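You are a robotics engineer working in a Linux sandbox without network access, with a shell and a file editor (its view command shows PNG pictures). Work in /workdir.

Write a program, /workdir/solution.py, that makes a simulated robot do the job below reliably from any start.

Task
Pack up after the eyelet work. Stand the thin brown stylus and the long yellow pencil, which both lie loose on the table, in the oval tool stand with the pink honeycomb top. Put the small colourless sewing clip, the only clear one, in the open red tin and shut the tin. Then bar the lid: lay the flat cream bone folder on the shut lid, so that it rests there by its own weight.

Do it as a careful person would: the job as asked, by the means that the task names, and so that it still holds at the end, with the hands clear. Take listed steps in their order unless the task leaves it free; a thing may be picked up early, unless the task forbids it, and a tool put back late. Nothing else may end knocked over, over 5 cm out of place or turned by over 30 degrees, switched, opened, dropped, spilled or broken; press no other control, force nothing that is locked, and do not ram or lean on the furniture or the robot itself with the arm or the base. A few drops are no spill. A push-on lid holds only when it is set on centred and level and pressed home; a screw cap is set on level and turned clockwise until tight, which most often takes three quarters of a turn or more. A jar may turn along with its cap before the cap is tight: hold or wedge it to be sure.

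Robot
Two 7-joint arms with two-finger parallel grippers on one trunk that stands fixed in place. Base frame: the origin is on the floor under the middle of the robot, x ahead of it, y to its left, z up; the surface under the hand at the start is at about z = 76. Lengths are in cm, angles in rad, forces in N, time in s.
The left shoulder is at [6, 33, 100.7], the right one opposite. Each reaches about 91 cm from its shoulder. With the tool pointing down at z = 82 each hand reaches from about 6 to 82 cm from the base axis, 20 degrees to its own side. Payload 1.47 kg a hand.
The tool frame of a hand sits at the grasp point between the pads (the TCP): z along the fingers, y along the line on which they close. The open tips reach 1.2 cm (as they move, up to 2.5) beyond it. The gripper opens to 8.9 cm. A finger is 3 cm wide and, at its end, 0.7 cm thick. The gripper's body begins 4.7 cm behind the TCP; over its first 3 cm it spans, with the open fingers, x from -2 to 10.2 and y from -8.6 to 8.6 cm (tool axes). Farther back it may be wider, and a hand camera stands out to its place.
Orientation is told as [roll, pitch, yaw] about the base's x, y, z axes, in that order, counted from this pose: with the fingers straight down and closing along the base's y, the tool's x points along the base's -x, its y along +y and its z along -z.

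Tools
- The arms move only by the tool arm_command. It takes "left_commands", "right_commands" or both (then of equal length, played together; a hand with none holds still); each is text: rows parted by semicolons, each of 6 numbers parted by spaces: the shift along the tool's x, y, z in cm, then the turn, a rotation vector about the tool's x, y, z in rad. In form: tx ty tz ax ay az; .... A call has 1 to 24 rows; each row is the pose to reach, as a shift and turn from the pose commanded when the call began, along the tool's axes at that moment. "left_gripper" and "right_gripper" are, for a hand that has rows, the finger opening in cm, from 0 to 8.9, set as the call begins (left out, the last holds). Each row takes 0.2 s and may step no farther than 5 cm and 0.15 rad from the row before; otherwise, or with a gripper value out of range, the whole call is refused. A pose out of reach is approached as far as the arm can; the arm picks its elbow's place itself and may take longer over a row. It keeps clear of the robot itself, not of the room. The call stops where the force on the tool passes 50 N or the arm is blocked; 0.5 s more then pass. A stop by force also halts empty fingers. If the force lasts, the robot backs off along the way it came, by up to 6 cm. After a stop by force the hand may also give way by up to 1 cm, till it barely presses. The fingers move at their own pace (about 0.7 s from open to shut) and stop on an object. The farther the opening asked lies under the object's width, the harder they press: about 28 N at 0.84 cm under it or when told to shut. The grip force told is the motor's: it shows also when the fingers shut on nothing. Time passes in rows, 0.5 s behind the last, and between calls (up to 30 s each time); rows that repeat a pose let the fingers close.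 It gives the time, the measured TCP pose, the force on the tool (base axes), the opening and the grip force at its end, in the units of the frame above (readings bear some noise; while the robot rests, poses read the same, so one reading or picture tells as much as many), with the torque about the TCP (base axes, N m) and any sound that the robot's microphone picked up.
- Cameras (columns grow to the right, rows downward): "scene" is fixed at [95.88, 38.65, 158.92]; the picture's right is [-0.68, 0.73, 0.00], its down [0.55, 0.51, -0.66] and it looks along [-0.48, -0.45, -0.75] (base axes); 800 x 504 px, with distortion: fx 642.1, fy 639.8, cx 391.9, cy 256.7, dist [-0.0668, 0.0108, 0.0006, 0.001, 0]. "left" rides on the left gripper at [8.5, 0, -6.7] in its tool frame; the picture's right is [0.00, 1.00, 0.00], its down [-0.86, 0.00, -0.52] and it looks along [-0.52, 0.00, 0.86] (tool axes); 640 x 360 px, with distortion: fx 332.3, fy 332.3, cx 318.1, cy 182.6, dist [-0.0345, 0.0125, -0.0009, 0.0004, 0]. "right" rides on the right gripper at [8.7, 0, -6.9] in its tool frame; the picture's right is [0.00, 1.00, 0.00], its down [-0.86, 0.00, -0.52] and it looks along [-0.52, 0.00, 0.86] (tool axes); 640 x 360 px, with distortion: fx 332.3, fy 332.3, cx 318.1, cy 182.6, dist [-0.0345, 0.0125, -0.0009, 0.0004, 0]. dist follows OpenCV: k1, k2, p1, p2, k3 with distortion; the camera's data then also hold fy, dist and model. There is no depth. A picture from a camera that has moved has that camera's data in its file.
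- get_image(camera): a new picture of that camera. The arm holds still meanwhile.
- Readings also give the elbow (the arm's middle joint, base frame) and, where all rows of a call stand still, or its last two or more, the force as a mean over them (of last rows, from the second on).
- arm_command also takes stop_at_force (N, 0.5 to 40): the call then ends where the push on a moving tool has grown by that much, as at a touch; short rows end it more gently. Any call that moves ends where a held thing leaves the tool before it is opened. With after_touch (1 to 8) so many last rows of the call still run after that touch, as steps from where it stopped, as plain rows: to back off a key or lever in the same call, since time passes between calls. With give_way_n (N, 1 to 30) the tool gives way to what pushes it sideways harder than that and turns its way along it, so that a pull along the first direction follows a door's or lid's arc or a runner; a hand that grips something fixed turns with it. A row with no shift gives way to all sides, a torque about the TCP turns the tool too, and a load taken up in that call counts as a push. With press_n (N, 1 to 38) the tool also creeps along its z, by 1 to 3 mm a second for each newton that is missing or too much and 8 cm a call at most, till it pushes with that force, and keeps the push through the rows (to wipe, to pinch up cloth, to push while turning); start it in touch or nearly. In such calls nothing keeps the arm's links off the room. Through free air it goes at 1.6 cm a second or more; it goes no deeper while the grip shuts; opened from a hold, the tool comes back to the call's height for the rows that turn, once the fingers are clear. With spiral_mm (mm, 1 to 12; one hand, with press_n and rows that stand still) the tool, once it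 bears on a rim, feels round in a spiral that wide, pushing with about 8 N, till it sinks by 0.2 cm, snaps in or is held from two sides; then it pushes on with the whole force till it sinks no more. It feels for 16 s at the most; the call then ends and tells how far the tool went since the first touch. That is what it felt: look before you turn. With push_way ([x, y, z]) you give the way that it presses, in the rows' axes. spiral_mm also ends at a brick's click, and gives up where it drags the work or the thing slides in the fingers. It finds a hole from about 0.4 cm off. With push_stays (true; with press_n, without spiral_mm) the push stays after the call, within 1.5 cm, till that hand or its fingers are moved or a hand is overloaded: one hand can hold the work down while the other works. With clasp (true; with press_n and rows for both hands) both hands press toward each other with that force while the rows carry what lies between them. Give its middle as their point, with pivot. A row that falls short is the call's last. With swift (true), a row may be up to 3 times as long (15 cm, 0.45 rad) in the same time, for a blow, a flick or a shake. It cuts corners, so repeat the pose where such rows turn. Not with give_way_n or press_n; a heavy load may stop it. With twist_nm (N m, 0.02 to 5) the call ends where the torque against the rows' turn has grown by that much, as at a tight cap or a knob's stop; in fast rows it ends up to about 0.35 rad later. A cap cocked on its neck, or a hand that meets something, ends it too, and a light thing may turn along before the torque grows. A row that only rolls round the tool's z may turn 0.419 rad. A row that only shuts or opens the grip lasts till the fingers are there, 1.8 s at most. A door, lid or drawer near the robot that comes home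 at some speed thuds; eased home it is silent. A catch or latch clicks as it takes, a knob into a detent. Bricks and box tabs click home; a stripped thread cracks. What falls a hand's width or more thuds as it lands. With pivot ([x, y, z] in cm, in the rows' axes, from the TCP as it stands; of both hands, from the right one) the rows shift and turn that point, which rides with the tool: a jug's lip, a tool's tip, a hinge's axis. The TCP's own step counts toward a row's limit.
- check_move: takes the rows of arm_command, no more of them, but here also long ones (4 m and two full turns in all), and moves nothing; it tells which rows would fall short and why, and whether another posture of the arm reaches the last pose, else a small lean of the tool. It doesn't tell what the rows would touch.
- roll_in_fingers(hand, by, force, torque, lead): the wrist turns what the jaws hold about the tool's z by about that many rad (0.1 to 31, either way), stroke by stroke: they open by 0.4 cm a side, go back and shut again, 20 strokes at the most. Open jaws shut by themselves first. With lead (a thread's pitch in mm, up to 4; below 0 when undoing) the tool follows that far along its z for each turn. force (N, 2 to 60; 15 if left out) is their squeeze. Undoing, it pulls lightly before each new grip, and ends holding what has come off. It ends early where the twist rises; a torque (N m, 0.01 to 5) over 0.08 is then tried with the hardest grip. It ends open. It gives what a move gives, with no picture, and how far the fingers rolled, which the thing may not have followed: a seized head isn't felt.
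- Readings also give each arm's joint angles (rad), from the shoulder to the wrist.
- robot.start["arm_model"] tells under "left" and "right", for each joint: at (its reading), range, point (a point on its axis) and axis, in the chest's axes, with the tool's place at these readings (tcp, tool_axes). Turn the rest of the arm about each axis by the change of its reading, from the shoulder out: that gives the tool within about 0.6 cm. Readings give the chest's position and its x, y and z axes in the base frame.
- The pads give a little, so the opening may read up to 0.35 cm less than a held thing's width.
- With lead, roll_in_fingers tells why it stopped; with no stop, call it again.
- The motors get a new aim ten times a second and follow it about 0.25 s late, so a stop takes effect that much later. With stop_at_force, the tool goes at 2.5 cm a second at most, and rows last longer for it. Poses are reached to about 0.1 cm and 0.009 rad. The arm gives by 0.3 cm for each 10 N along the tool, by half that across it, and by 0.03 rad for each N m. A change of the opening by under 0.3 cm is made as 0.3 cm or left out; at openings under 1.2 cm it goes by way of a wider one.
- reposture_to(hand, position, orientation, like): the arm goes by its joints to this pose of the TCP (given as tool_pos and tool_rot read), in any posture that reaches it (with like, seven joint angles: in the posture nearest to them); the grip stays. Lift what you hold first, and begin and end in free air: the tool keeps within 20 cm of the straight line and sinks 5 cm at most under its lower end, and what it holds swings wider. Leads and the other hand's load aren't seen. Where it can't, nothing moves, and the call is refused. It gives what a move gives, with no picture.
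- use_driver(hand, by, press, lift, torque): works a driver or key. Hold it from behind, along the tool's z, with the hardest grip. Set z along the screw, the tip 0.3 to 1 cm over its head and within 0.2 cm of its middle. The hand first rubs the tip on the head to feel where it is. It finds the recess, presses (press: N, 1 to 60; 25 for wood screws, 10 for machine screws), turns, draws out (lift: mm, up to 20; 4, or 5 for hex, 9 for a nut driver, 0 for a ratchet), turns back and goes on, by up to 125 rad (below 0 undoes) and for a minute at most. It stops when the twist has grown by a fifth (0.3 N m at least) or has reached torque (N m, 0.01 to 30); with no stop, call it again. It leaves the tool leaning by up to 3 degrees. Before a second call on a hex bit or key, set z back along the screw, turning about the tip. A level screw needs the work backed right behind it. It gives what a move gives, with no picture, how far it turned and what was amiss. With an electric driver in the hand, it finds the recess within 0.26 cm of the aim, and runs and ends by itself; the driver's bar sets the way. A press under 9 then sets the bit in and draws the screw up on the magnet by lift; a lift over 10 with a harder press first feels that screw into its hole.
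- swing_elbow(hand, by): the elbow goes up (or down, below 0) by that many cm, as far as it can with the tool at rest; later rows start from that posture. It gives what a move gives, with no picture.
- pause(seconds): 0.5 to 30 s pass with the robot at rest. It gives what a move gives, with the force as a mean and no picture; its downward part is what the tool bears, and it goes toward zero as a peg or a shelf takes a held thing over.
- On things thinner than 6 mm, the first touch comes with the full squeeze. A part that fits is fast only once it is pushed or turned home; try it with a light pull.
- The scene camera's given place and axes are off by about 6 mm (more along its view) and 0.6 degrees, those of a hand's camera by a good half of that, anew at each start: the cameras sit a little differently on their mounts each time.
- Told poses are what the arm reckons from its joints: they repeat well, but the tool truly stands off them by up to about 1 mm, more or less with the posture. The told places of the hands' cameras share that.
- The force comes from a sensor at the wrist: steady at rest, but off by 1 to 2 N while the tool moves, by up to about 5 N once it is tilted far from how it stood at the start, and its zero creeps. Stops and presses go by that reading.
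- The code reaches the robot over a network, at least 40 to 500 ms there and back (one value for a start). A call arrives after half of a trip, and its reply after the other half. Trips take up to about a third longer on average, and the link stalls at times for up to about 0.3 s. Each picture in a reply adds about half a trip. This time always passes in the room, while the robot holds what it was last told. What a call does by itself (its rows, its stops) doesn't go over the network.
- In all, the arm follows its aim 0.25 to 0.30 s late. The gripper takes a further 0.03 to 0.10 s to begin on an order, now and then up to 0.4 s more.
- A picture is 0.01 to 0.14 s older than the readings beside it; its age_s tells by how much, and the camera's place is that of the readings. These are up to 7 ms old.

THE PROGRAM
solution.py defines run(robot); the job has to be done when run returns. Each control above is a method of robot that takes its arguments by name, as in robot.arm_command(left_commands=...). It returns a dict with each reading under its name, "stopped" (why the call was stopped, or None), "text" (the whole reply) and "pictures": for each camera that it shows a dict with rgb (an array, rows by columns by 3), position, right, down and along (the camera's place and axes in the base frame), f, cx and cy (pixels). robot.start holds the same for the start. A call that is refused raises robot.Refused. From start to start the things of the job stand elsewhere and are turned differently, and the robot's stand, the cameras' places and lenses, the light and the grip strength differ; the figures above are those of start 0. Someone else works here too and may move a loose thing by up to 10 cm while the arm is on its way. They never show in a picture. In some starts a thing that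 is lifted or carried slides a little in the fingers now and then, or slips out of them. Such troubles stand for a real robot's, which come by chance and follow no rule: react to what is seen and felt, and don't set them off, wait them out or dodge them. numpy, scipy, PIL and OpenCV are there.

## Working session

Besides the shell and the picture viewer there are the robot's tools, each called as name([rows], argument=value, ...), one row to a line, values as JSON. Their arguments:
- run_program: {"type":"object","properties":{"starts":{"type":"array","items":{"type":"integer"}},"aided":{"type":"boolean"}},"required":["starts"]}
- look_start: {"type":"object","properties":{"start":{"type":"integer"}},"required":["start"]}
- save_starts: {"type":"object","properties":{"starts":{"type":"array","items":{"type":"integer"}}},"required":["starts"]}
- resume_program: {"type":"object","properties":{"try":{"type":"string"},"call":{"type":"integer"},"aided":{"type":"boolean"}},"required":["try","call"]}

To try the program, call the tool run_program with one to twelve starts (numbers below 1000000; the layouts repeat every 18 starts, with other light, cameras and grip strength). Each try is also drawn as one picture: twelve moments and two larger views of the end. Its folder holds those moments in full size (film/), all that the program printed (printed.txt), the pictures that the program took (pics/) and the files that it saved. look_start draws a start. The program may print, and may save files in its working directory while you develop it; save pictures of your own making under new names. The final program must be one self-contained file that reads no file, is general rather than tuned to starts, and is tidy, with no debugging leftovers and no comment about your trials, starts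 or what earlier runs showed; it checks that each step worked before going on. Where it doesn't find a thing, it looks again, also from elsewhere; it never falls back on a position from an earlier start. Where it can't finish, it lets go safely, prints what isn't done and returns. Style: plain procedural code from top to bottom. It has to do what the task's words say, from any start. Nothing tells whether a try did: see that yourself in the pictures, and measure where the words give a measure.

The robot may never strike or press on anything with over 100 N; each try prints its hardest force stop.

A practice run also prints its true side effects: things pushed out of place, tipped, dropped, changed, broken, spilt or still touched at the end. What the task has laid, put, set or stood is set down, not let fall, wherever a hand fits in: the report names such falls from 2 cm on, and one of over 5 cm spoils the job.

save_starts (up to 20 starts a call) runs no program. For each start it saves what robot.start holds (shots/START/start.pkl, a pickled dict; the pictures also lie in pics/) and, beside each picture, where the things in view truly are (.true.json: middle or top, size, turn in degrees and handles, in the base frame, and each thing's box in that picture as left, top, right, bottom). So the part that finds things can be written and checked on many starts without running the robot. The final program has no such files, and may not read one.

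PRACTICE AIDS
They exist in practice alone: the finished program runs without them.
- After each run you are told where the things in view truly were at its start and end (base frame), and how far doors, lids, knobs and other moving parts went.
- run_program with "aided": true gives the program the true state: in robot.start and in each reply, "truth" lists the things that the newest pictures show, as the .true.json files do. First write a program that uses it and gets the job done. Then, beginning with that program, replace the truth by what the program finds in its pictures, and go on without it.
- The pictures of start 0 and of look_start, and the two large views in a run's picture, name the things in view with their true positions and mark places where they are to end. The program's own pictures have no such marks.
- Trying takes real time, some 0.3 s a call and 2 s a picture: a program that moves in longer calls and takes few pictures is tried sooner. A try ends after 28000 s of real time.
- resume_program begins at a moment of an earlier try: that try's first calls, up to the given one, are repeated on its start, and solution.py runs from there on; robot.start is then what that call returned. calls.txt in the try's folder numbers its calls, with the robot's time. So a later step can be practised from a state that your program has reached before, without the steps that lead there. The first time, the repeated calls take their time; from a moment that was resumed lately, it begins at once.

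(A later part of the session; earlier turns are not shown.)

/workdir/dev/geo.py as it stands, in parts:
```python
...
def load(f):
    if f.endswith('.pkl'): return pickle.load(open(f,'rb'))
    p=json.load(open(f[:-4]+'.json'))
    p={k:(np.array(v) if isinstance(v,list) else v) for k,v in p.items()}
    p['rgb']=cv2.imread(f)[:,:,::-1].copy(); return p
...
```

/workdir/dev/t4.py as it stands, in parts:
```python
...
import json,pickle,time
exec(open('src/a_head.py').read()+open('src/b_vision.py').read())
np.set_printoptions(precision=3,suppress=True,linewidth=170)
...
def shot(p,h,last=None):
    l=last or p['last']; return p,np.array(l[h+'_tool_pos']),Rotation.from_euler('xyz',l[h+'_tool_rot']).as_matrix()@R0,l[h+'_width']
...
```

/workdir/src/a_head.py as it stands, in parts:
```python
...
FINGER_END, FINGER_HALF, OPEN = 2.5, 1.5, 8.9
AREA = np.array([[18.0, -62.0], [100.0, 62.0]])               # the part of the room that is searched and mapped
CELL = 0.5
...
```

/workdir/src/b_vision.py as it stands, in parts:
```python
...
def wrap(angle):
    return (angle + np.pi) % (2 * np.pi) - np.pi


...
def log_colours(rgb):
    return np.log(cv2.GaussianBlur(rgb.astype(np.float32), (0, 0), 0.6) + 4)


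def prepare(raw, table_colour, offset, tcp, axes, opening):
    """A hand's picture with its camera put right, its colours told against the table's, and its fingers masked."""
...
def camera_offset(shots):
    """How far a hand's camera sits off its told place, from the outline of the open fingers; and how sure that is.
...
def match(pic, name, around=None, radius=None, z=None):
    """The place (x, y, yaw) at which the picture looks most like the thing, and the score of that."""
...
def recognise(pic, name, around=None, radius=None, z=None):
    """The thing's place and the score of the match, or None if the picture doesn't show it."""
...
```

```bash
cd /workdir; cat dev/tab.py; cat dev/mont.py; ls runs/005_start0 runs/002_start0 runs/003_start3 runs/004_start3 | head -200; python -c "
import json
t=json.load(open('shots/0/pics/000_scene.true.json'))
print(type(t))
T=t['things'] if isinstance(t,dict) else t
for x in T: print(x)
"
```

```text
import json,pickle,sys,glob,os
for s in sorted(int(x) for x in os.listdir('shots')):
    T=json.load(open(f'shots/{s}/pics/000_scene.true.json'))['things']
    st=pickle.load(open(f'shots/{s}/start.pkl','rb'))
    print('start',s,'L',st['left_tool_pos'],st['left_tool_rot'],'R',st['right_tool_pos'],'cam',st['pictures']['scene']['position'],st['pictures']['scene']['f'], st['chest position'])
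    for t in T:
        if t['name'] in('eyelet','tag end','clip jaw'):continue
        print('   ',t['name'],t['centre'],t.get('size',''),t.get('yaw',''),t.get('tilt',''),t.get('foot_top_z',''),t.get('pivot',''),t.get('now',''),t.get('axis',''),'' if 'box' in t else 'NOBOX')
import sys
from PIL import Image, ImageDraw
def mont(files,out,cols=2,scale=1):
    ims=[Image.open(f).convert('RGB') for f in files]
    w=int(max(i.width for i in ims)*scale);h=int(max(i.height for i in ims)*scale)
    m=Image.new('RGB',(w*cols,h*((len(ims)+cols-1)//cols)))
    for k,i in enumerate(ims):
        i=i.resize((int(i.width*scale),int(i.height*scale)),Image.LANCZOS)
        ImageDraw.Draw(i).text((3,3),'/'.join(files[k].split('/')[-3:])[-40:],fill=(255,255,0))
        m.paste(i,((k%cols)*w,(k//cols)*h))
    m.save(out)
if __name__=='__main__':
    mont(sys.argv[4:],sys.argv[1],int(sys.argv[2]),float(sys.argv[3]))
runs/002_start0:
bf.pkl
bf.png
calls.txt
clip_obl.pkl
clip_obl.png
clip_top.pkl
clip_top.png
closed.pkl
closed.png
film
film.png
pics
printed.txt
sc1.pkl
sc1.png
sc2.pkl
sc2.png
solution.py
stand_hi.pkl
stand_hi.png
stand_lo.pkl
stand_lo.png
stand_obl.pkl
stand_obl.png
tin_obl.pkl
tin_obl.png
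tin_top.pkl
tin_top.png
w15.pkl
w15.png
w30.pkl
w30.png
w50.pkl
w50.png
w89.pkl
w89.png

runs/003_start3:
calls.txt
film
film.png
held0.pkl
held0.png
held1.pkl
held1.png
held2.pkl
held2.png
pics
pre.pkl
pre.png
printed.txt
sc.pkl
sc.png
solution.py
top110.pkl
top110.png
top93.pkl
top93.png
top93b.pkl
top93b.png
top93c.pkl
top93c.png

runs/004_start3:
calls.txt
film
film.png
p_-0.25_0.00.pkl
p_-0.25_0.00.png
p_-0.50_0.00.pkl
p_-0.50_0.00.png
p_-0.70_0.00.pkl
p_-0.70_0.00.png
p_-0.90_0.00.pkl
p_-0.90_0.00.png
p_0.00_-0.25.pkl
p_0.00_-0.25.png
p_0.00_-0.50.pkl
p_0.00_-0.50.png
p_0.00_-0.70.pkl
p_0.00_-0.70.png
p_0.00_-0.90.pkl
p_0.00_-0.90.png
p_0.00_0.00.pkl
p_0.00_0.00.png
p_0.00_0.25.pkl
p_0.00_0.25.png
p_0.00_0.50.pkl
p_0.00_0.50.png
p_0.00_0.70.pkl
p_0.00_0.70.png
p_0.00_0.90.pkl
p_0.00_0.90.png
p_0.25_0.00.pkl
p_0.25_0.00.png
p_0.50_0.00.pkl
p_0.50_0.00.png
p_0.50_0.50.pkl
p_0.50_0.50.png
p_0.70_0.00.pkl
p_0.70_0.00.png
p_0.90_0.00.pkl
p_0.90_0.00.png
p_0.90_0.90.pkl
p_0.90_0.90.png
pics
printed.txt
solution.py

runs/005_start0:
bf_h0.pkl
bf_h0.png
bf_h1.pkl
bf_h1.png
bf_h2.pkl
bf_h2.png
bf_h3.pkl
bf_h3.png
bf_v.pkl
bf_v.png
calls.txt
clip_after.pkl
clip_after.png
clip_h.pkl
clip_h.png
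clip_over.pkl
clip_over.png
clip_v.pkl
clip_v.png
emb_after.pkl
emb_after.png
emb_before.pkl
emb_before.png
emb_h0.pkl
emb_h0.png
emb_h1.pkl
emb_h1.png
emb_hover.pkl
emb_hover.png
emb_touch.pkl
emb_touch.png
emb_v.pkl
emb_v.png
emb_v2.pkl
emb_v2.png
film
film.png
final.pkl
final.png
lid105.pkl
lid105.png
lid115.pkl
lid115.png
lid12.pkl
lid12.png
lid25.pkl
lid25.png
lid40.pkl
lid40.png
lid55.pkl
lid55.png
lid70.pkl
lid70.png
lid85.pkl
lid85.png
lid95.pkl
lid95.png
pen_after.pkl
pen_after.png
pen_before.pkl
pen_before.png
pen_h0.pkl
pen_h0.png
pen_h1.pkl
pen_h1.png
pen_hover.pkl
pen_hover.png
pen_touch.pkl
pen_touch.png
pen_v.pkl
pen_v.png
pen_v2.pkl
pen_v2.png
pics
printed.txt
solution.py
standing.pkl
standing.png
survey.pkl
survey.png
tin_v.pkl
tin_v.png
tin_v2.pkl
tin_v2.png
tin_v3.pkl
tin_v3.png
x.pkl
x.png
<class 'dict'>
{'name': 'pencil', 'centre': [42.5, -21.8, 76.4], 'size': [0.7, 0.7, 15.0], 'yaw': -90.0, 'tilt': 90, 'foot_top_z': [76.0, 76.7], 'box': [318, 208, 380, 252]}
{'name': 'tool stand', 'centre': [60.0, -8.0, 77.7], 'size': [10.3, 5.4, 3.4], 'yaw': -90.0, 'tilt': 0, 'foot_top_z': [76.0, 79.4], 'box': [301, 297, 359, 357]}
{'name': 'embossing stylus', 'centre': [41.0, -0.9, 76.3], 'size': [0.6, 0.6, 13.0], 'yaw': -90.0, 'tilt': 90, 'foot_top_z': [76.0, 76.6], 'box': [417, 265, 470, 311]}
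{'name': 'sewing clip', 'centre': [56.0, 22.0, 76.3], 'size': [2.7, 1.0, 0.6], 'yaw': -90.0, 'tilt': 0, 'foot_top_z': [76.0, 76.6], 'box': [489, 429, 509, 445]}
{'name': 'eyelet tin', 'centre': [55.0, 10.0, 76.5], 'size': [7.4, 6.5, 1.0], 'yaw': -90.0, 'tilt': 0, 'foot_top_z': [76.0, 77.0], 'box': [407, 351, 470, 409]}
{'name': 'tin lid', 'centre': [55.0, 15.4, 80.4], 'handles': [[55.0, 16.9, 83.8]], 'moves': 'turns', 'axis': [-1.0, 0.0, 0.0], 'pivot': [55.0, 13.7, 77.1], 'now': 115.0, 'shut_open': [0.0, 115.0], 'box': [444, 366, 495, 408]}
{'name': 'bone folder', 'centre': [78.6, -16.1, 76.5], 'size': [14.5, 1.8, 0.6], 'yaw': -174.0, 'tilt': 0, 'foot_top_z': [76.2, 76.8], 'box': [161, 341, 238, 410]}
{'name': 'clip jaw', 'centre': [56.0, 21.8, 76.6], 'moves': 'turns', 'axis': [-1.0, 0.0, 0.0], 'pivot': [56.0, 22.4, 76.5], 'now': -0.0, 'shut_open': [0.0, 32.0], 'box': [490, 428, 510, 442]}
{'name': 'eyelet', 'centre': [55.0, 12.2, 76.3], 'size': [0.8, 0.8, 0.4], 'yaw': -53.0, 'tilt': 0, 'foot_top_z': [76.1, 76.6], 'box': [447, 387, 453, 392]}
{'name': 'eyelet', 'centre': [53.8, 10.0, 76.3], 'size': [0.8, 0.8, 0.4], 'yaw': -53.0, 'tilt': 0, 'foot_top_z': [76.1, 76.6]}
{'name': 'eyelet', 'centre': [55.9, 11.1, 76.3], 'size': [0.8, 0.8, 0.4], 'yaw': -53.0, 'tilt': 0, 'foot_top_z': [76.1, 76.6]}
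{'name': 'eyelet', 'centre': [55.7, 8.9, 76.3], 'size': [0.8, 0.8, 0.4], 'yaw': -53.0, 'tilt': 0, 'foot_top_z': [76.1, 76.6], 'box': [427, 376, 433, 382]}
{'name': 'eyelet', 'centre': [55.3, 7.8, 76.3], 'size': [0.8, 0.8, 0.4], 'yaw': -53.0, 'tilt': 0, 'foot_top_z': [76.1, 76.6]}
{'name': 'plain gift tag', 'centre': [68.3, 36.5, 76.0], 'size': [6.3, 3.7, 0.0], 'yaw': 121.0, 'tilt': 0, 'foot_top_z': [76.0, 76.0]}
{'name': 'tag end', 'centre': [70.6, 37.9, 76.0], 'moves': 'turns', 'axis': [0.51, -0.86, 0.0], 'pivot': [69.8, 37.5, 76.0], 'now': 0.0, 'shut_open': [0.0, 80.0]}
```

View /workdir/start0/pics/000_scene.png

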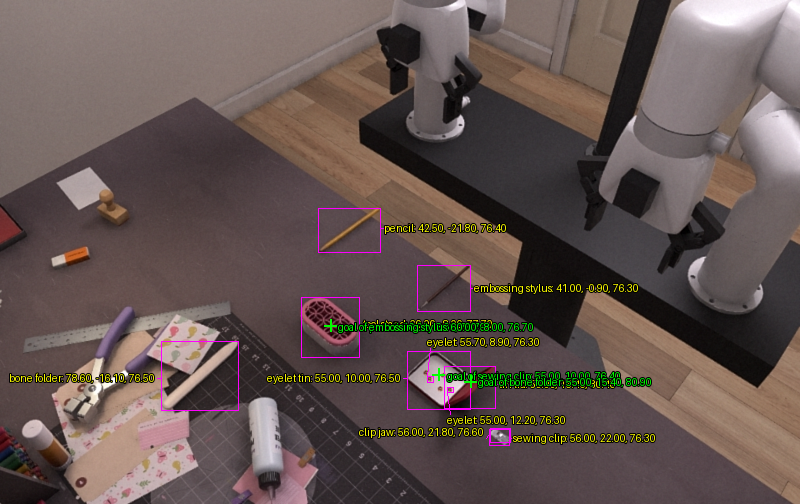

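```bash
cd /workdir; python - <<'E'
import json,pickle,os
for s in range(18):
    T={}
    for c in ('scene','left','right'):
        for t in json.load(open(f'shots/{s}/pics/000_{c}.true.json'))['things']: T.setdefault(t['name'],t)
    st=pickle.load(open(f'shots/{s}/start.pkl','rb'))
    print(s,'L',st['left_tool_pos'],'R',st['right_tool_pos'],[(n[:4],T[n]['centre'][:2],T[n]['yaw']) for n in ('pencil','embossing stylus','tool stand','eyelet tin','sewing clip','bone folder') if n in T])
print(sorted(set(t['name'] for s in range(18) for c in ('scene','left','right') for t in json.load(open(f'shots/{s}/pics/000_{c}.true.json'))['things'])))
E
python dev/mont.py dev/m0.png 3 0.8 shots/{0,1,2,3,4,5}/pics/000_right.png shots/{0,1,2,3,4,5}/pics/000_left.png
```

```text
0 L [39.53, 23.98, 105.2] R [38.02, -9.34, 107.97] [('penc', [42.5, -21.8], -90.0), ('embo', [41.0, -0.9], -90.0), ('tool', [60.0, -8.0], -90.0), ('eyel', [55.0, 10.0], -90.0), ('sewi', [56.0, 22.0], -90.0), ('bone', [78.6, -16.1], -174.0)]
1 L [45.31, 28.31, 101.34] R [38.78, -5.45, 108.64] [('penc', [32.5, -16.8], -90.0), ('embo', [31.0, 4.1], -90.0), ('tool', [50.0, -3.0], -90.0), ('eyel', [45.0, 15.0], -90.0), ('sewi', [46.0, 27.0], -90.0), ('bone', [68.6, -11.1], -174.0)]
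2 L [38.17, 26.14, 108.81] R [45.23, -9.89, 103.5] [('penc', [37.5, -16.8], -90.0), ('embo', [36.0, 4.1], -90.0), ('tool', [55.0, -3.0], -90.0), ('eyel', [50.0, 15.0], -90.0), ('sewi', [51.0, 27.0], -90.0), ('bone', [73.6, -11.1], -174.0)]
3 L [38.56, 6.83, 106.83] R [40.1, -23.11, 104.42] [('penc', [32.5, -31.8], -90.0), ('embo', [31.0, -10.9], -90.0), ('tool', [50.0, -18.0], -90.0), ('eyel', [45.0, 0.0], -90.0), ('sewi', [46.0, 12.0], -90.0), ('bone', [68.6, -26.1], -174.0)]
4 L [35.43, 29.75, 110.76] R [38.46, -7.31, 106.76] [('penc', [37.5, -11.8], -90.0), ('embo', [36.0, 9.1], -90.0), ('tool', [55.0, 2.0], -90.0), ('eyel', [50.0, 20.0], -90.0), ('sewi', [51.0, 32.0], -90.0), ('bone', [73.6, -6.1], -174.0)]
5 L [36.35, 28.64, 108.41] R [45.93, -5.77, 111.43] [('penc', [42.5, -11.8], -90.0), ('embo', [41.0, 9.1], -90.0), ('tool', [60.0, 2.0], -90.0), ('eyel', [55.0, 20.0], -90.0), ('sewi', [56.0, 32.0], -90.0), ('bone', [78.6, -6.1], -174.0)]
6 L [34.68, 18.21, 110.35] R [37.36, -11.72, 106.76] [('penc', [37.5, -21.8], -90.0), ('embo', [36.0, -0.9], -90.0), ('tool', [55.0, -8.0], -90.0), ('eyel', [50.0, 10.0], -90.0), ('sewi', [51.0, 22.0], -90.0), ('bone', [73.6, -16.1], -174.0)]
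7 L [41.3, 20.77, 104.66] R [34.03, -19.42, 111.02] [('penc', [37.5, -26.8], -90.0), ('embo', [36.0, -5.9], -90.0), ('tool', [55.0, -13.0], -90.0), ('eyel', [50.0, 5.0], -90.0), ('sewi', [51.0, 17.0], -90.0), ('bone', [73.6, -21.1], -174.0)]
8 L [42.51, 18.25, 104.05] R [37.17, -12.28, 110.81] [('penc', [32.5, -21.8], -90.0), ('embo', [31.0, -0.9], -90.0), ('tool', [50.0, -8.0], -90.0), ('eyel', [45.0, 10.0], -90.0), ('sewi', [46.0, 22.0], -90.0), ('bone', [68.6, -16.1], -174.0)]
9 L [43.98, 26.18, 103.01] R [37.86, -10.28, 107.95] [('penc', [32.5, -16.8], -90.0), ('embo', [31.0, 4.1], -90.0), ('tool', [50.0, -3.0], -90.0), ('eyel', [45.0, 15.0], -90.0), ('sewi', [46.0, 27.0], -90.0), ('bone', [68.6, -11.1], -174.0)]
10 L [33.68, 19.98, 111.53] R [44.46, -12.79, 101.17] [('penc', [47.5, -16.7], -90.0), ('embo', [46.0, 4.1], -90.0), ('tool', [65.0, -3.0], -90.0), ('eyel', [60.0, 15.0], -90.0), ('sewi', [61.0, 27.0], -90.0), ('bone', [83.6, -11.1], -174.0)]
11 L [41.59, 20.29, 105.02] R [35.67, -16.18, 111.43] [('penc', [37.5, -21.7], -90.0), ('embo', [36.0, -0.9], -90.0), ('tool', [55.0, -8.0], -90.0), ('eyel', [50.0, 10.0], -90.0), ('sewi', [51.0, 22.0], -90.0), ('bone', [73.6, -16.1], -174.0)]
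12 L [44.17, 13.82, 104.6] R [43.21, -23.57, 107.37] [('penc', [47.5, -31.8], -90.0), ('embo', [46.0, -10.9], -90.0), ('tool', [65.0, -18.0], -90.0), ('eyel', [60.0, 0.0], -90.0), ('sewi', [61.0, 12.0], -90.0), ('bone', [83.6, -26.1], -174.0)]
13 L [44.35, 13.23, 105.26] R [41.54, -20.48, 103.23] [('penc', [47.5, -31.8], -90.0), ('embo', [46.0, -10.9], -90.0), ('tool', [65.0, -18.0], -90.0), ('eyel', [60.0, 0.0], -90.0), ('sewi', [61.0, 12.0], -90.0), ('bone', [83.6, -26.1], -174.0)]
14 L [37.66, 10.67, 109.94] R [45.19, -29.86, 100.97] [('penc', [32.5, -31.8], -90.0), ('embo', [31.0, -10.9], -90.0), ('tool', [50.0, -18.0], -90.0), ('eyel', [45.0, 0.0], -90.0), ('sewi', [46.0, 12.0], -90.0), ('bone', [68.6, -26.1], -174.0)]
15 L [44.97, 10.88, 105.5] R [54.12, -35.55, 102.6] [('penc', [42.5, -31.7], -90.0), ('embo', [41.0, -10.9], -90.0), ('tool', [60.0, -18.0], -90.0), ('eyel', [55.0, 0.0], -90.0), ('sewi', [56.0, 12.0], -90.0), ('bone', [78.6, -26.1], -174.0)]
16 L [41.89, 19.67, 109.0] R [44.33, -13.27, 105.17] [('penc', [37.5, -21.8], -90.0), ('embo', [36.0, -0.9], -90.0), ('tool', [55.0, -8.0], -90.0), ('eyel', [50.0, 10.0], -90.0), ('sewi', [51.0, 22.0], -90.0), ('bone', [73.6, -16.1], -174.0)]
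17 L [37.69, 10.37, 106.95] R [38.25, -26.09, 105.81] [('penc', [32.5, -31.8], -90.0), ('embo', [31.0, -10.9], -90.0), ('tool', [50.0, -18.0], -90.0), ('eyel', [45.0, 0.0], -90.0), ('sewi', [46.0, 12.0], -90.0), ('bone', [68.6, -26.1], -174.0)]
['bone folder', 'clip jaw', 'embossing stylus', 'eyelet', 'eyelet tin', 'glue bottle', 'offcut card', 'pear card', 'pencil', 'plain gift tag', 'ruler', 'sewing clip', 'tag end', 'tin lid', 'tool stand']
```

View /workdir/dev/m0.png

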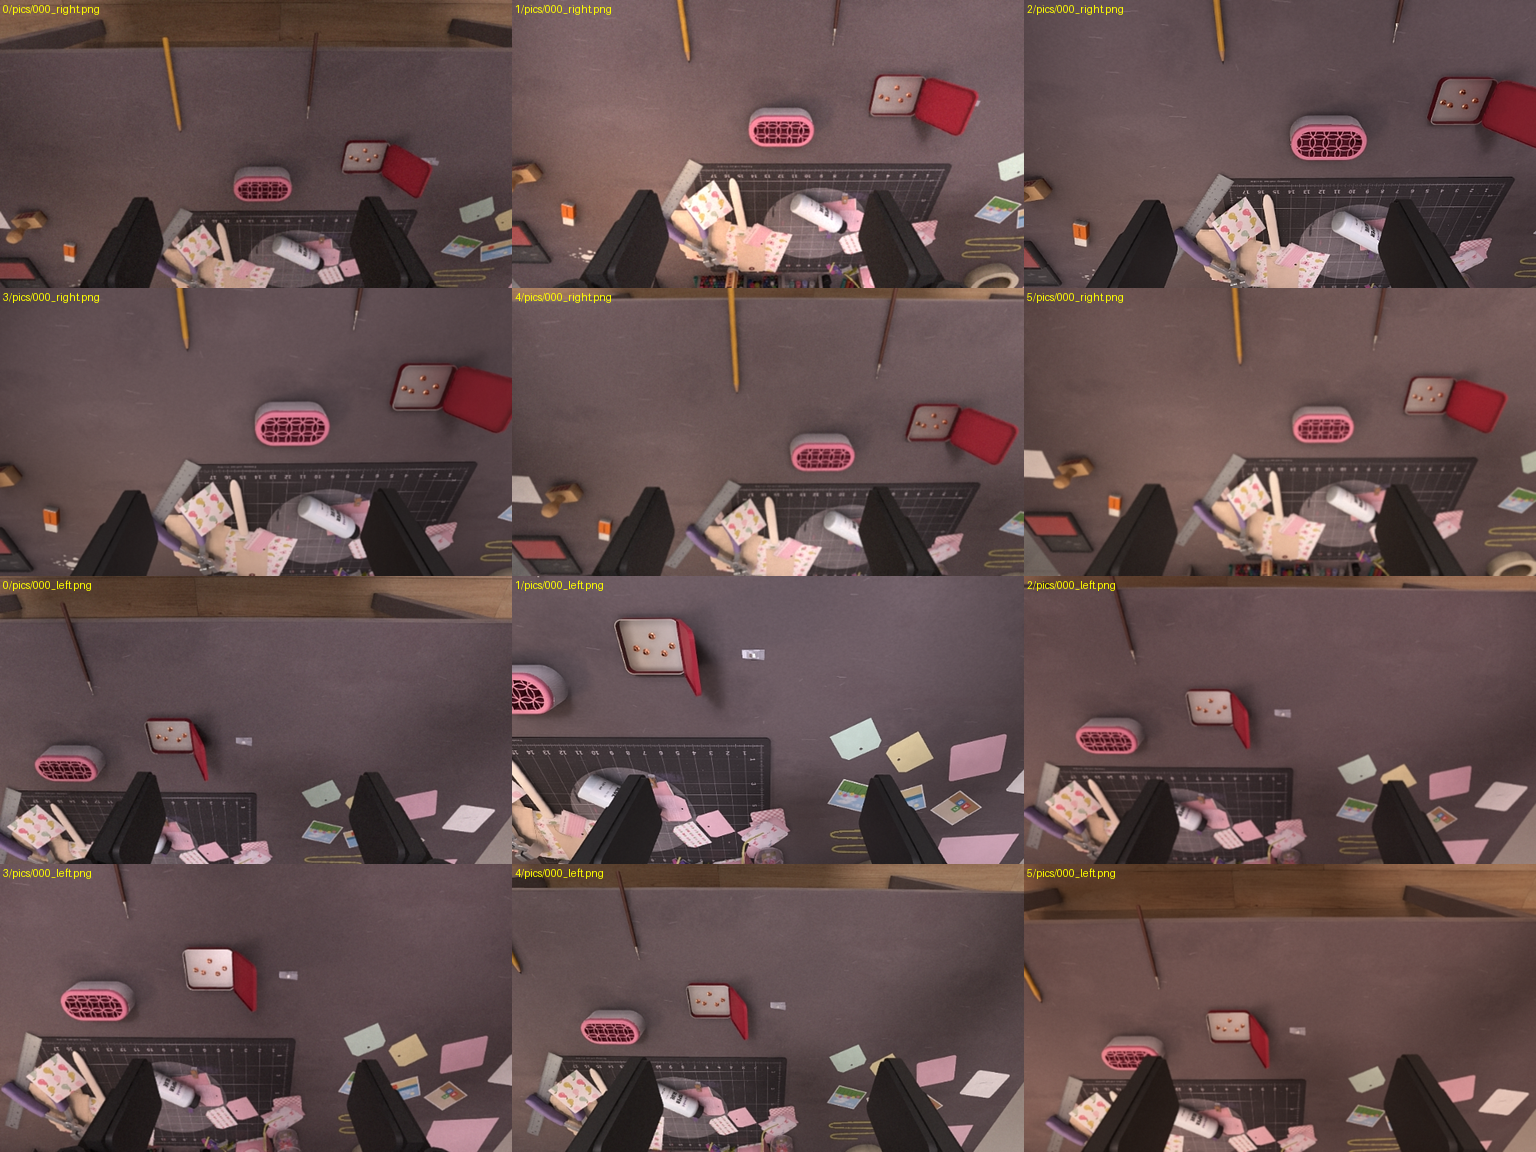

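```bash
cd /workdir; python - <<'E'
s=open('src/a_head.py').read()
s=s.replace('AREA = np','''FINGER_EDGES = [((1.5, 0.76, -0.5), (1.5, 0.76, 0.8)), ((1.5, 0.6, 0.82), (1.5, 0.3, 0.82)),     # an open finger's outline,
                ((0.9, 0, 0.87), (-0.9, 0, 0.87)), ((-1.26, 0, 0.6), (-1.26, 0, -1.0))]          # y from its pad
AREA = np''')
open('src/a_head.py','w').write(s)
E
cat > dev/t6.py <<'E'
exec(open('dev/t4.py').read().split("if __name__")[0])
NAMES={'pencil':'pencil','stylus':'embossing stylus','stand':'tool stand','open tin':'eyelet tin','clip':'sewing clip','folder':'bone folder'}
YAW={'pencil':0,'stylus':0,'stand':np.pi/2,'open tin':np.pi/2,'clip':np.pi/2,'folder':np.radians(186)}
def truths(s):
    T={}
    for c in ('scene','left','right'):
        for t in json.load(open(f'shots/{s}/pics/000_{c}.true.json'))['things']: T.setdefault(t['name'],t)
    return T
if __name__=='__main__':
  for s in map(int,sys.argv[1:]):
    st=pickle.load(open(f'shots/{s}/start.pkl','rb')); T=truths(s)
    for h in('right','left'):
        p,tcp,ax,w=shot(st['pictures'][h],h,st)
        tc=np.median(log_colours(p['rgb']).reshape(-1,3),0)
        off,sc=camera_offset([(p,tcp,ax,w)])
        pic=prepare(p,tc,off,tcp,ax,w)
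        print(s,h,'off',off,'%.2f'%sc)
        for n,tn in NAMES.items():
            t0=time.time()
            pl,sc=match(pic,n); t1=time.time()
            r=recognise(pic,n,pl,1.0)
            e=pl[:2]-T[tn]['centre'][:2]
            print('   %-9s %.2f'%(n,sc),'OK ' if np.hypot(*e)<2.5 else 'far',pl,None if r is None else np.r_[r[0][:2]-T[tn]['centre'][:2],wrap(r[0][2]-YAW[n])],'%.1f %.1f'%(t1-t0,time.time()-t1))
E
time python dev/t6.py 0 1 3
```

```text
0 right off [ 0.403 -0.05  -0.736] 0.78
   pencil    0.98 OK  [ 41.681 -21.874   0.003] [-0.369 -0.076 -3.136] 4.1 0.5
   stylus    0.80 OK  [40.92  -0.902  0.003] [-0.171 -0.002  0.   ] 4.2 0.4
   stand     1.29 OK  [59.86  -8.016  1.576] [0.427 0.003 0.004] 4.4 1.0
   open tin  1.16 OK  [54.695  9.882  1.553] [-0.306 -0.118 -0.017] 8.1 0.8
   clip      0.81 OK  [55.678 22.569  1.12 ] [-0.33   0.559 -0.452] 0.9 0.1
   folder    0.78 OK  [ 78.29  -16.107   0.108] [-0.309 -0.007 -3.138] 5.2 0.6
0 left off [ 0.716 -0.088 -1.068] 0.77
   pencil    0.11 far [79.637 42.329  1.303] None 4.0 0.3
   stylus    0.83 OK  [39.93  -0.927 -0.014] [-0.046 -0.042 -0.014] 3.0 0.2
   stand     1.21 OK  [59.919 -8.088  1.58 ] [ 0.445 -0.653 -0.002] 2.9 0.6
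   open tin  1.13 OK  [54.909  9.537  1.56 ] [-0.093 -0.457 -0.013] 5.5 0.4
   clip      0.82 OK  [55.995 22.005  1.404] [-0.004  0.007 -0.165] 0.6 0.0
   folder    0.35 far [ 81.105 -23.464   2.275] None 3.7 0.4
1 right off [ 0.082  0.205 -0.744] 0.70
   pencil    0.49 OK  [ 31.978 -16.82    0.   ] [-0.083  0.01   0.   ] 2.8 0.3
   stylus    0.30 OK  [30.959  4.18   3.142] None 3.1 0.2
   stand     1.33 OK  [49.759 -3.     1.571] [0.099 0.042 0.   ] 3.1 0.6
   open tin  1.11 OK  [44.786 14.95   1.571] [-0.215 -0.05  -0.   ] 7.5 0.7
   clip      0.85 far [95.68   6.411  0.084] [ 49.662 -20.59   -1.482] 0.8 0.0
   folder    0.79 OK  [ 68.034 -11.12    3.246] [-0.581 -0.021 -0.   ] 5.0 0.5
1 left off [ 0.076  0.336 -0.091] 0.75
   pencil    0.03 far [ 70.854 -11.286   2.773] None 4.1 0.4
   stylus    0.42 far [47.791 11.14  -0.   ] None 4.4 0.4
   stand     0.52 OK  [50.373 -3.01   1.634] None 4.2 0.4
   open tin  1.14 OK  [45.368 14.838  1.559] [ 0.35  -0.222 -0.   ] 7.4 0.6
   clip      0.97 OK  [46.233 26.972  1.543] [ 0.232 -0.038 -0.026] 0.8 0.0
   folder    0.73 OK  [ 70.36  -11.412   0.069] [ 1.76  -0.313  3.106] 4.8 0.5
3 right off [-0.054 -0.191  0.122] 0.65
   pencil    0.42 OK  [ 32.004 -31.97    0.   ] None 3.9 0.4
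   stylus    0.27 far [48.12   1.836  1.571] None 4.0 0.3
   stand     1.23 OK  [ 49.943 -18.074   1.579] [ 0.176 -0.017  0.007] 4.2 0.9
   open tin  0.96 OK  [44.908 -0.229  1.561] [-0.092 -0.236 -0.01 ] 7.7 0.7
   clip      0.68 far [ 87.336 -17.766   2.937] [ 41.338 -29.767   1.366] 0.8 0.0
   folder    0.80 OK  [ 68.513 -26.164   0.111] [-0.079 -0.06  -3.135] 4.8 0.5
3 left off [ 0.479 -0.004 -0.757] 0.76
   pencil    0.18 far [87.539  2.613  2.673] None 3.9 0.4
   stylus    0.40 OK  [ 31.14  -10.933   0.013] None 4.0 0.3
   stand     1.15 OK  [ 49.969 -18.051   1.583] [ 0.282 -0.435 -0.004] 4.1 0.9
   open tin  1.23 OK  [45.216 -0.157  1.565] [ 0.196 -0.136  0.   ] 7.4 0.7
   clip      0.91 OK  [46.06  12.02   1.506] [ 0.06   0.022 -0.063] 0.8 0.0
   folder    0.44 far [ 62.162 -26.905   3.24 ] None 4.2 0.4
real	2m40.922s
user	2m40.239s
sys	0m0.820s
```

```bash
cd /workdir; cat > dev/t7.py <<'E'
exec(open('dev/t6.py').read().split("if __name__=='__main__':\n  for s")[0])
st=pickle.load(open('shots/0/start.pkl','rb'))
TC={h:np.median(log_colours(st['pictures'][h]['rgb']).reshape(-1,3),0) for h in('left','right')}
OFF={'right':np.array([0.39,-0.07,-0.54]),'left':np.array([0.716,-0.088,-1.068])}
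def get(n,h,run='005_start0'):
    p,tcp,ax,w=shot(load(f'runs/{run}/{n}.pkl'),h)
    return prepare(p,TC[h],OFF[h],tcp,ax,w)
NAMES['shut tin']='eyelet tin'; YAW['shut tin']=np.pi/2
if __name__=='__main__':
  for n,h,names in [('survey','right',['pencil','stylus','stand','clip']),('emb_v','right',['stylus']),('emb_v2','right',['stylus']),('pen_v','right',['pencil']),('pen_v2','right',['pencil']),('standing','right',['stand']),('tin_v','left',['open tin','clip']),('clip_v','left',['clip']),('tin_v2','left',['open tin','clip','shut tin']),('tin_v3','left',['shut tin','open tin']),('bf_v','right',['folder']),('bf_h2','right',['shut tin']),('final','right',['folder','shut tin'])]:
    pic=get(n,h); T={t['name']:t for t in pic['truth']}
    for name in names:
        if NAMES[name] not in T: continue
        t=T[NAMES[name]]; c=np.array(t['centre'])
        z=77.6 if n=='final' and name=='folder' else None
        pl,sc=match(pic,name,c,8,z); r=recognise(pic,name,c,8,z)
        print(n,name,'%.2f'%sc,pl,None if r is None else np.r_[r[0][:2]-c[:2],np.degrees(r[0][2])],t['yaw'])
E
python dev/t7.py; python dev/mont.py dev/m0.png 3 0.8 runs/005_start0/{survey,emb_v,emb_v2,pen_v,pen_v2,tin_v,clip_v,tin_v2,tin_v3,bf_v,bf_h2,final}.png
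```

```text
survey pencil 0.89 [ 41.918 -21.63   -0.   ] None -90.0
survey stylus 0.90 [39.76  -0.848  0.001] None -90.0
survey stand 1.33 [60.017 -7.881  1.576] [ 0.114  0.054 90.194] -90.0
survey clip 0.73 [55.96  23.071  1.57 ] [-0.04   1.071 89.95 ] -90.0
emb_v stylus 0.97 [39.816 -0.85   0.   ] [-0.134  0.05   0.001] -90.0
emb_v2 stylus 0.96 [ 46.941 -13.142   1.4  ] [ 0.019 -0.007 80.213] -10.0
pen_v pencil 0.94 [ 41.697 -21.72    0.   ] [-0.103  0.08   0.   ] -90.0
pen_v2 pencil 0.97 [ 46.9   -12.893   1.405] [-0.068 -0.104 80.513] -10.0
standing stand 1.21 [59.976 -7.999  1.575] [-0.029  0.012 90.17 ] -90.0
tin_v open tin 1.21 [54.855  9.911  1.564] [-0.165 -0.151 89.994] -90.0
tin_v clip 0.43 [56.03  21.015  1.623] None -90.0
clip_v clip 0.96 [55.951 21.886  1.6  ] [-0.049 -0.114 91.681] -90.0
tin_v2 open tin 1.17 [54.788  9.889  1.556] [-0.141 -0.175 89.358] -90.0
tin_v2 clip 0.19 [48.098 23.433  2.469] None -107.0
tin_v2 shut tin 0.14 [54.566 16.655 -0.007] None -90.0
tin_v3 shut tin 0.87 [54.89   9.818  1.57 ] [-0.11  -0.082 89.963] -90.0
tin_v3 open tin 0.38 [53.081 17.802  4.859] None -90.0
bf_v folder 0.81 [ 78.687 -16.07    0.113] [0.087 0.03  6.449] -174.0
bf_h2 shut tin 0.50 [54.94   9.981  1.577] [-0.06   0.081 90.348] -90.0
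final folder 0.69 [55.012  9.892  3.854] [ -0.088  -0.008 220.808] -139.0
final shut tin 0.72 [55.002  9.874  1.591] [ 0.002 -0.026 91.135] -90.0
```

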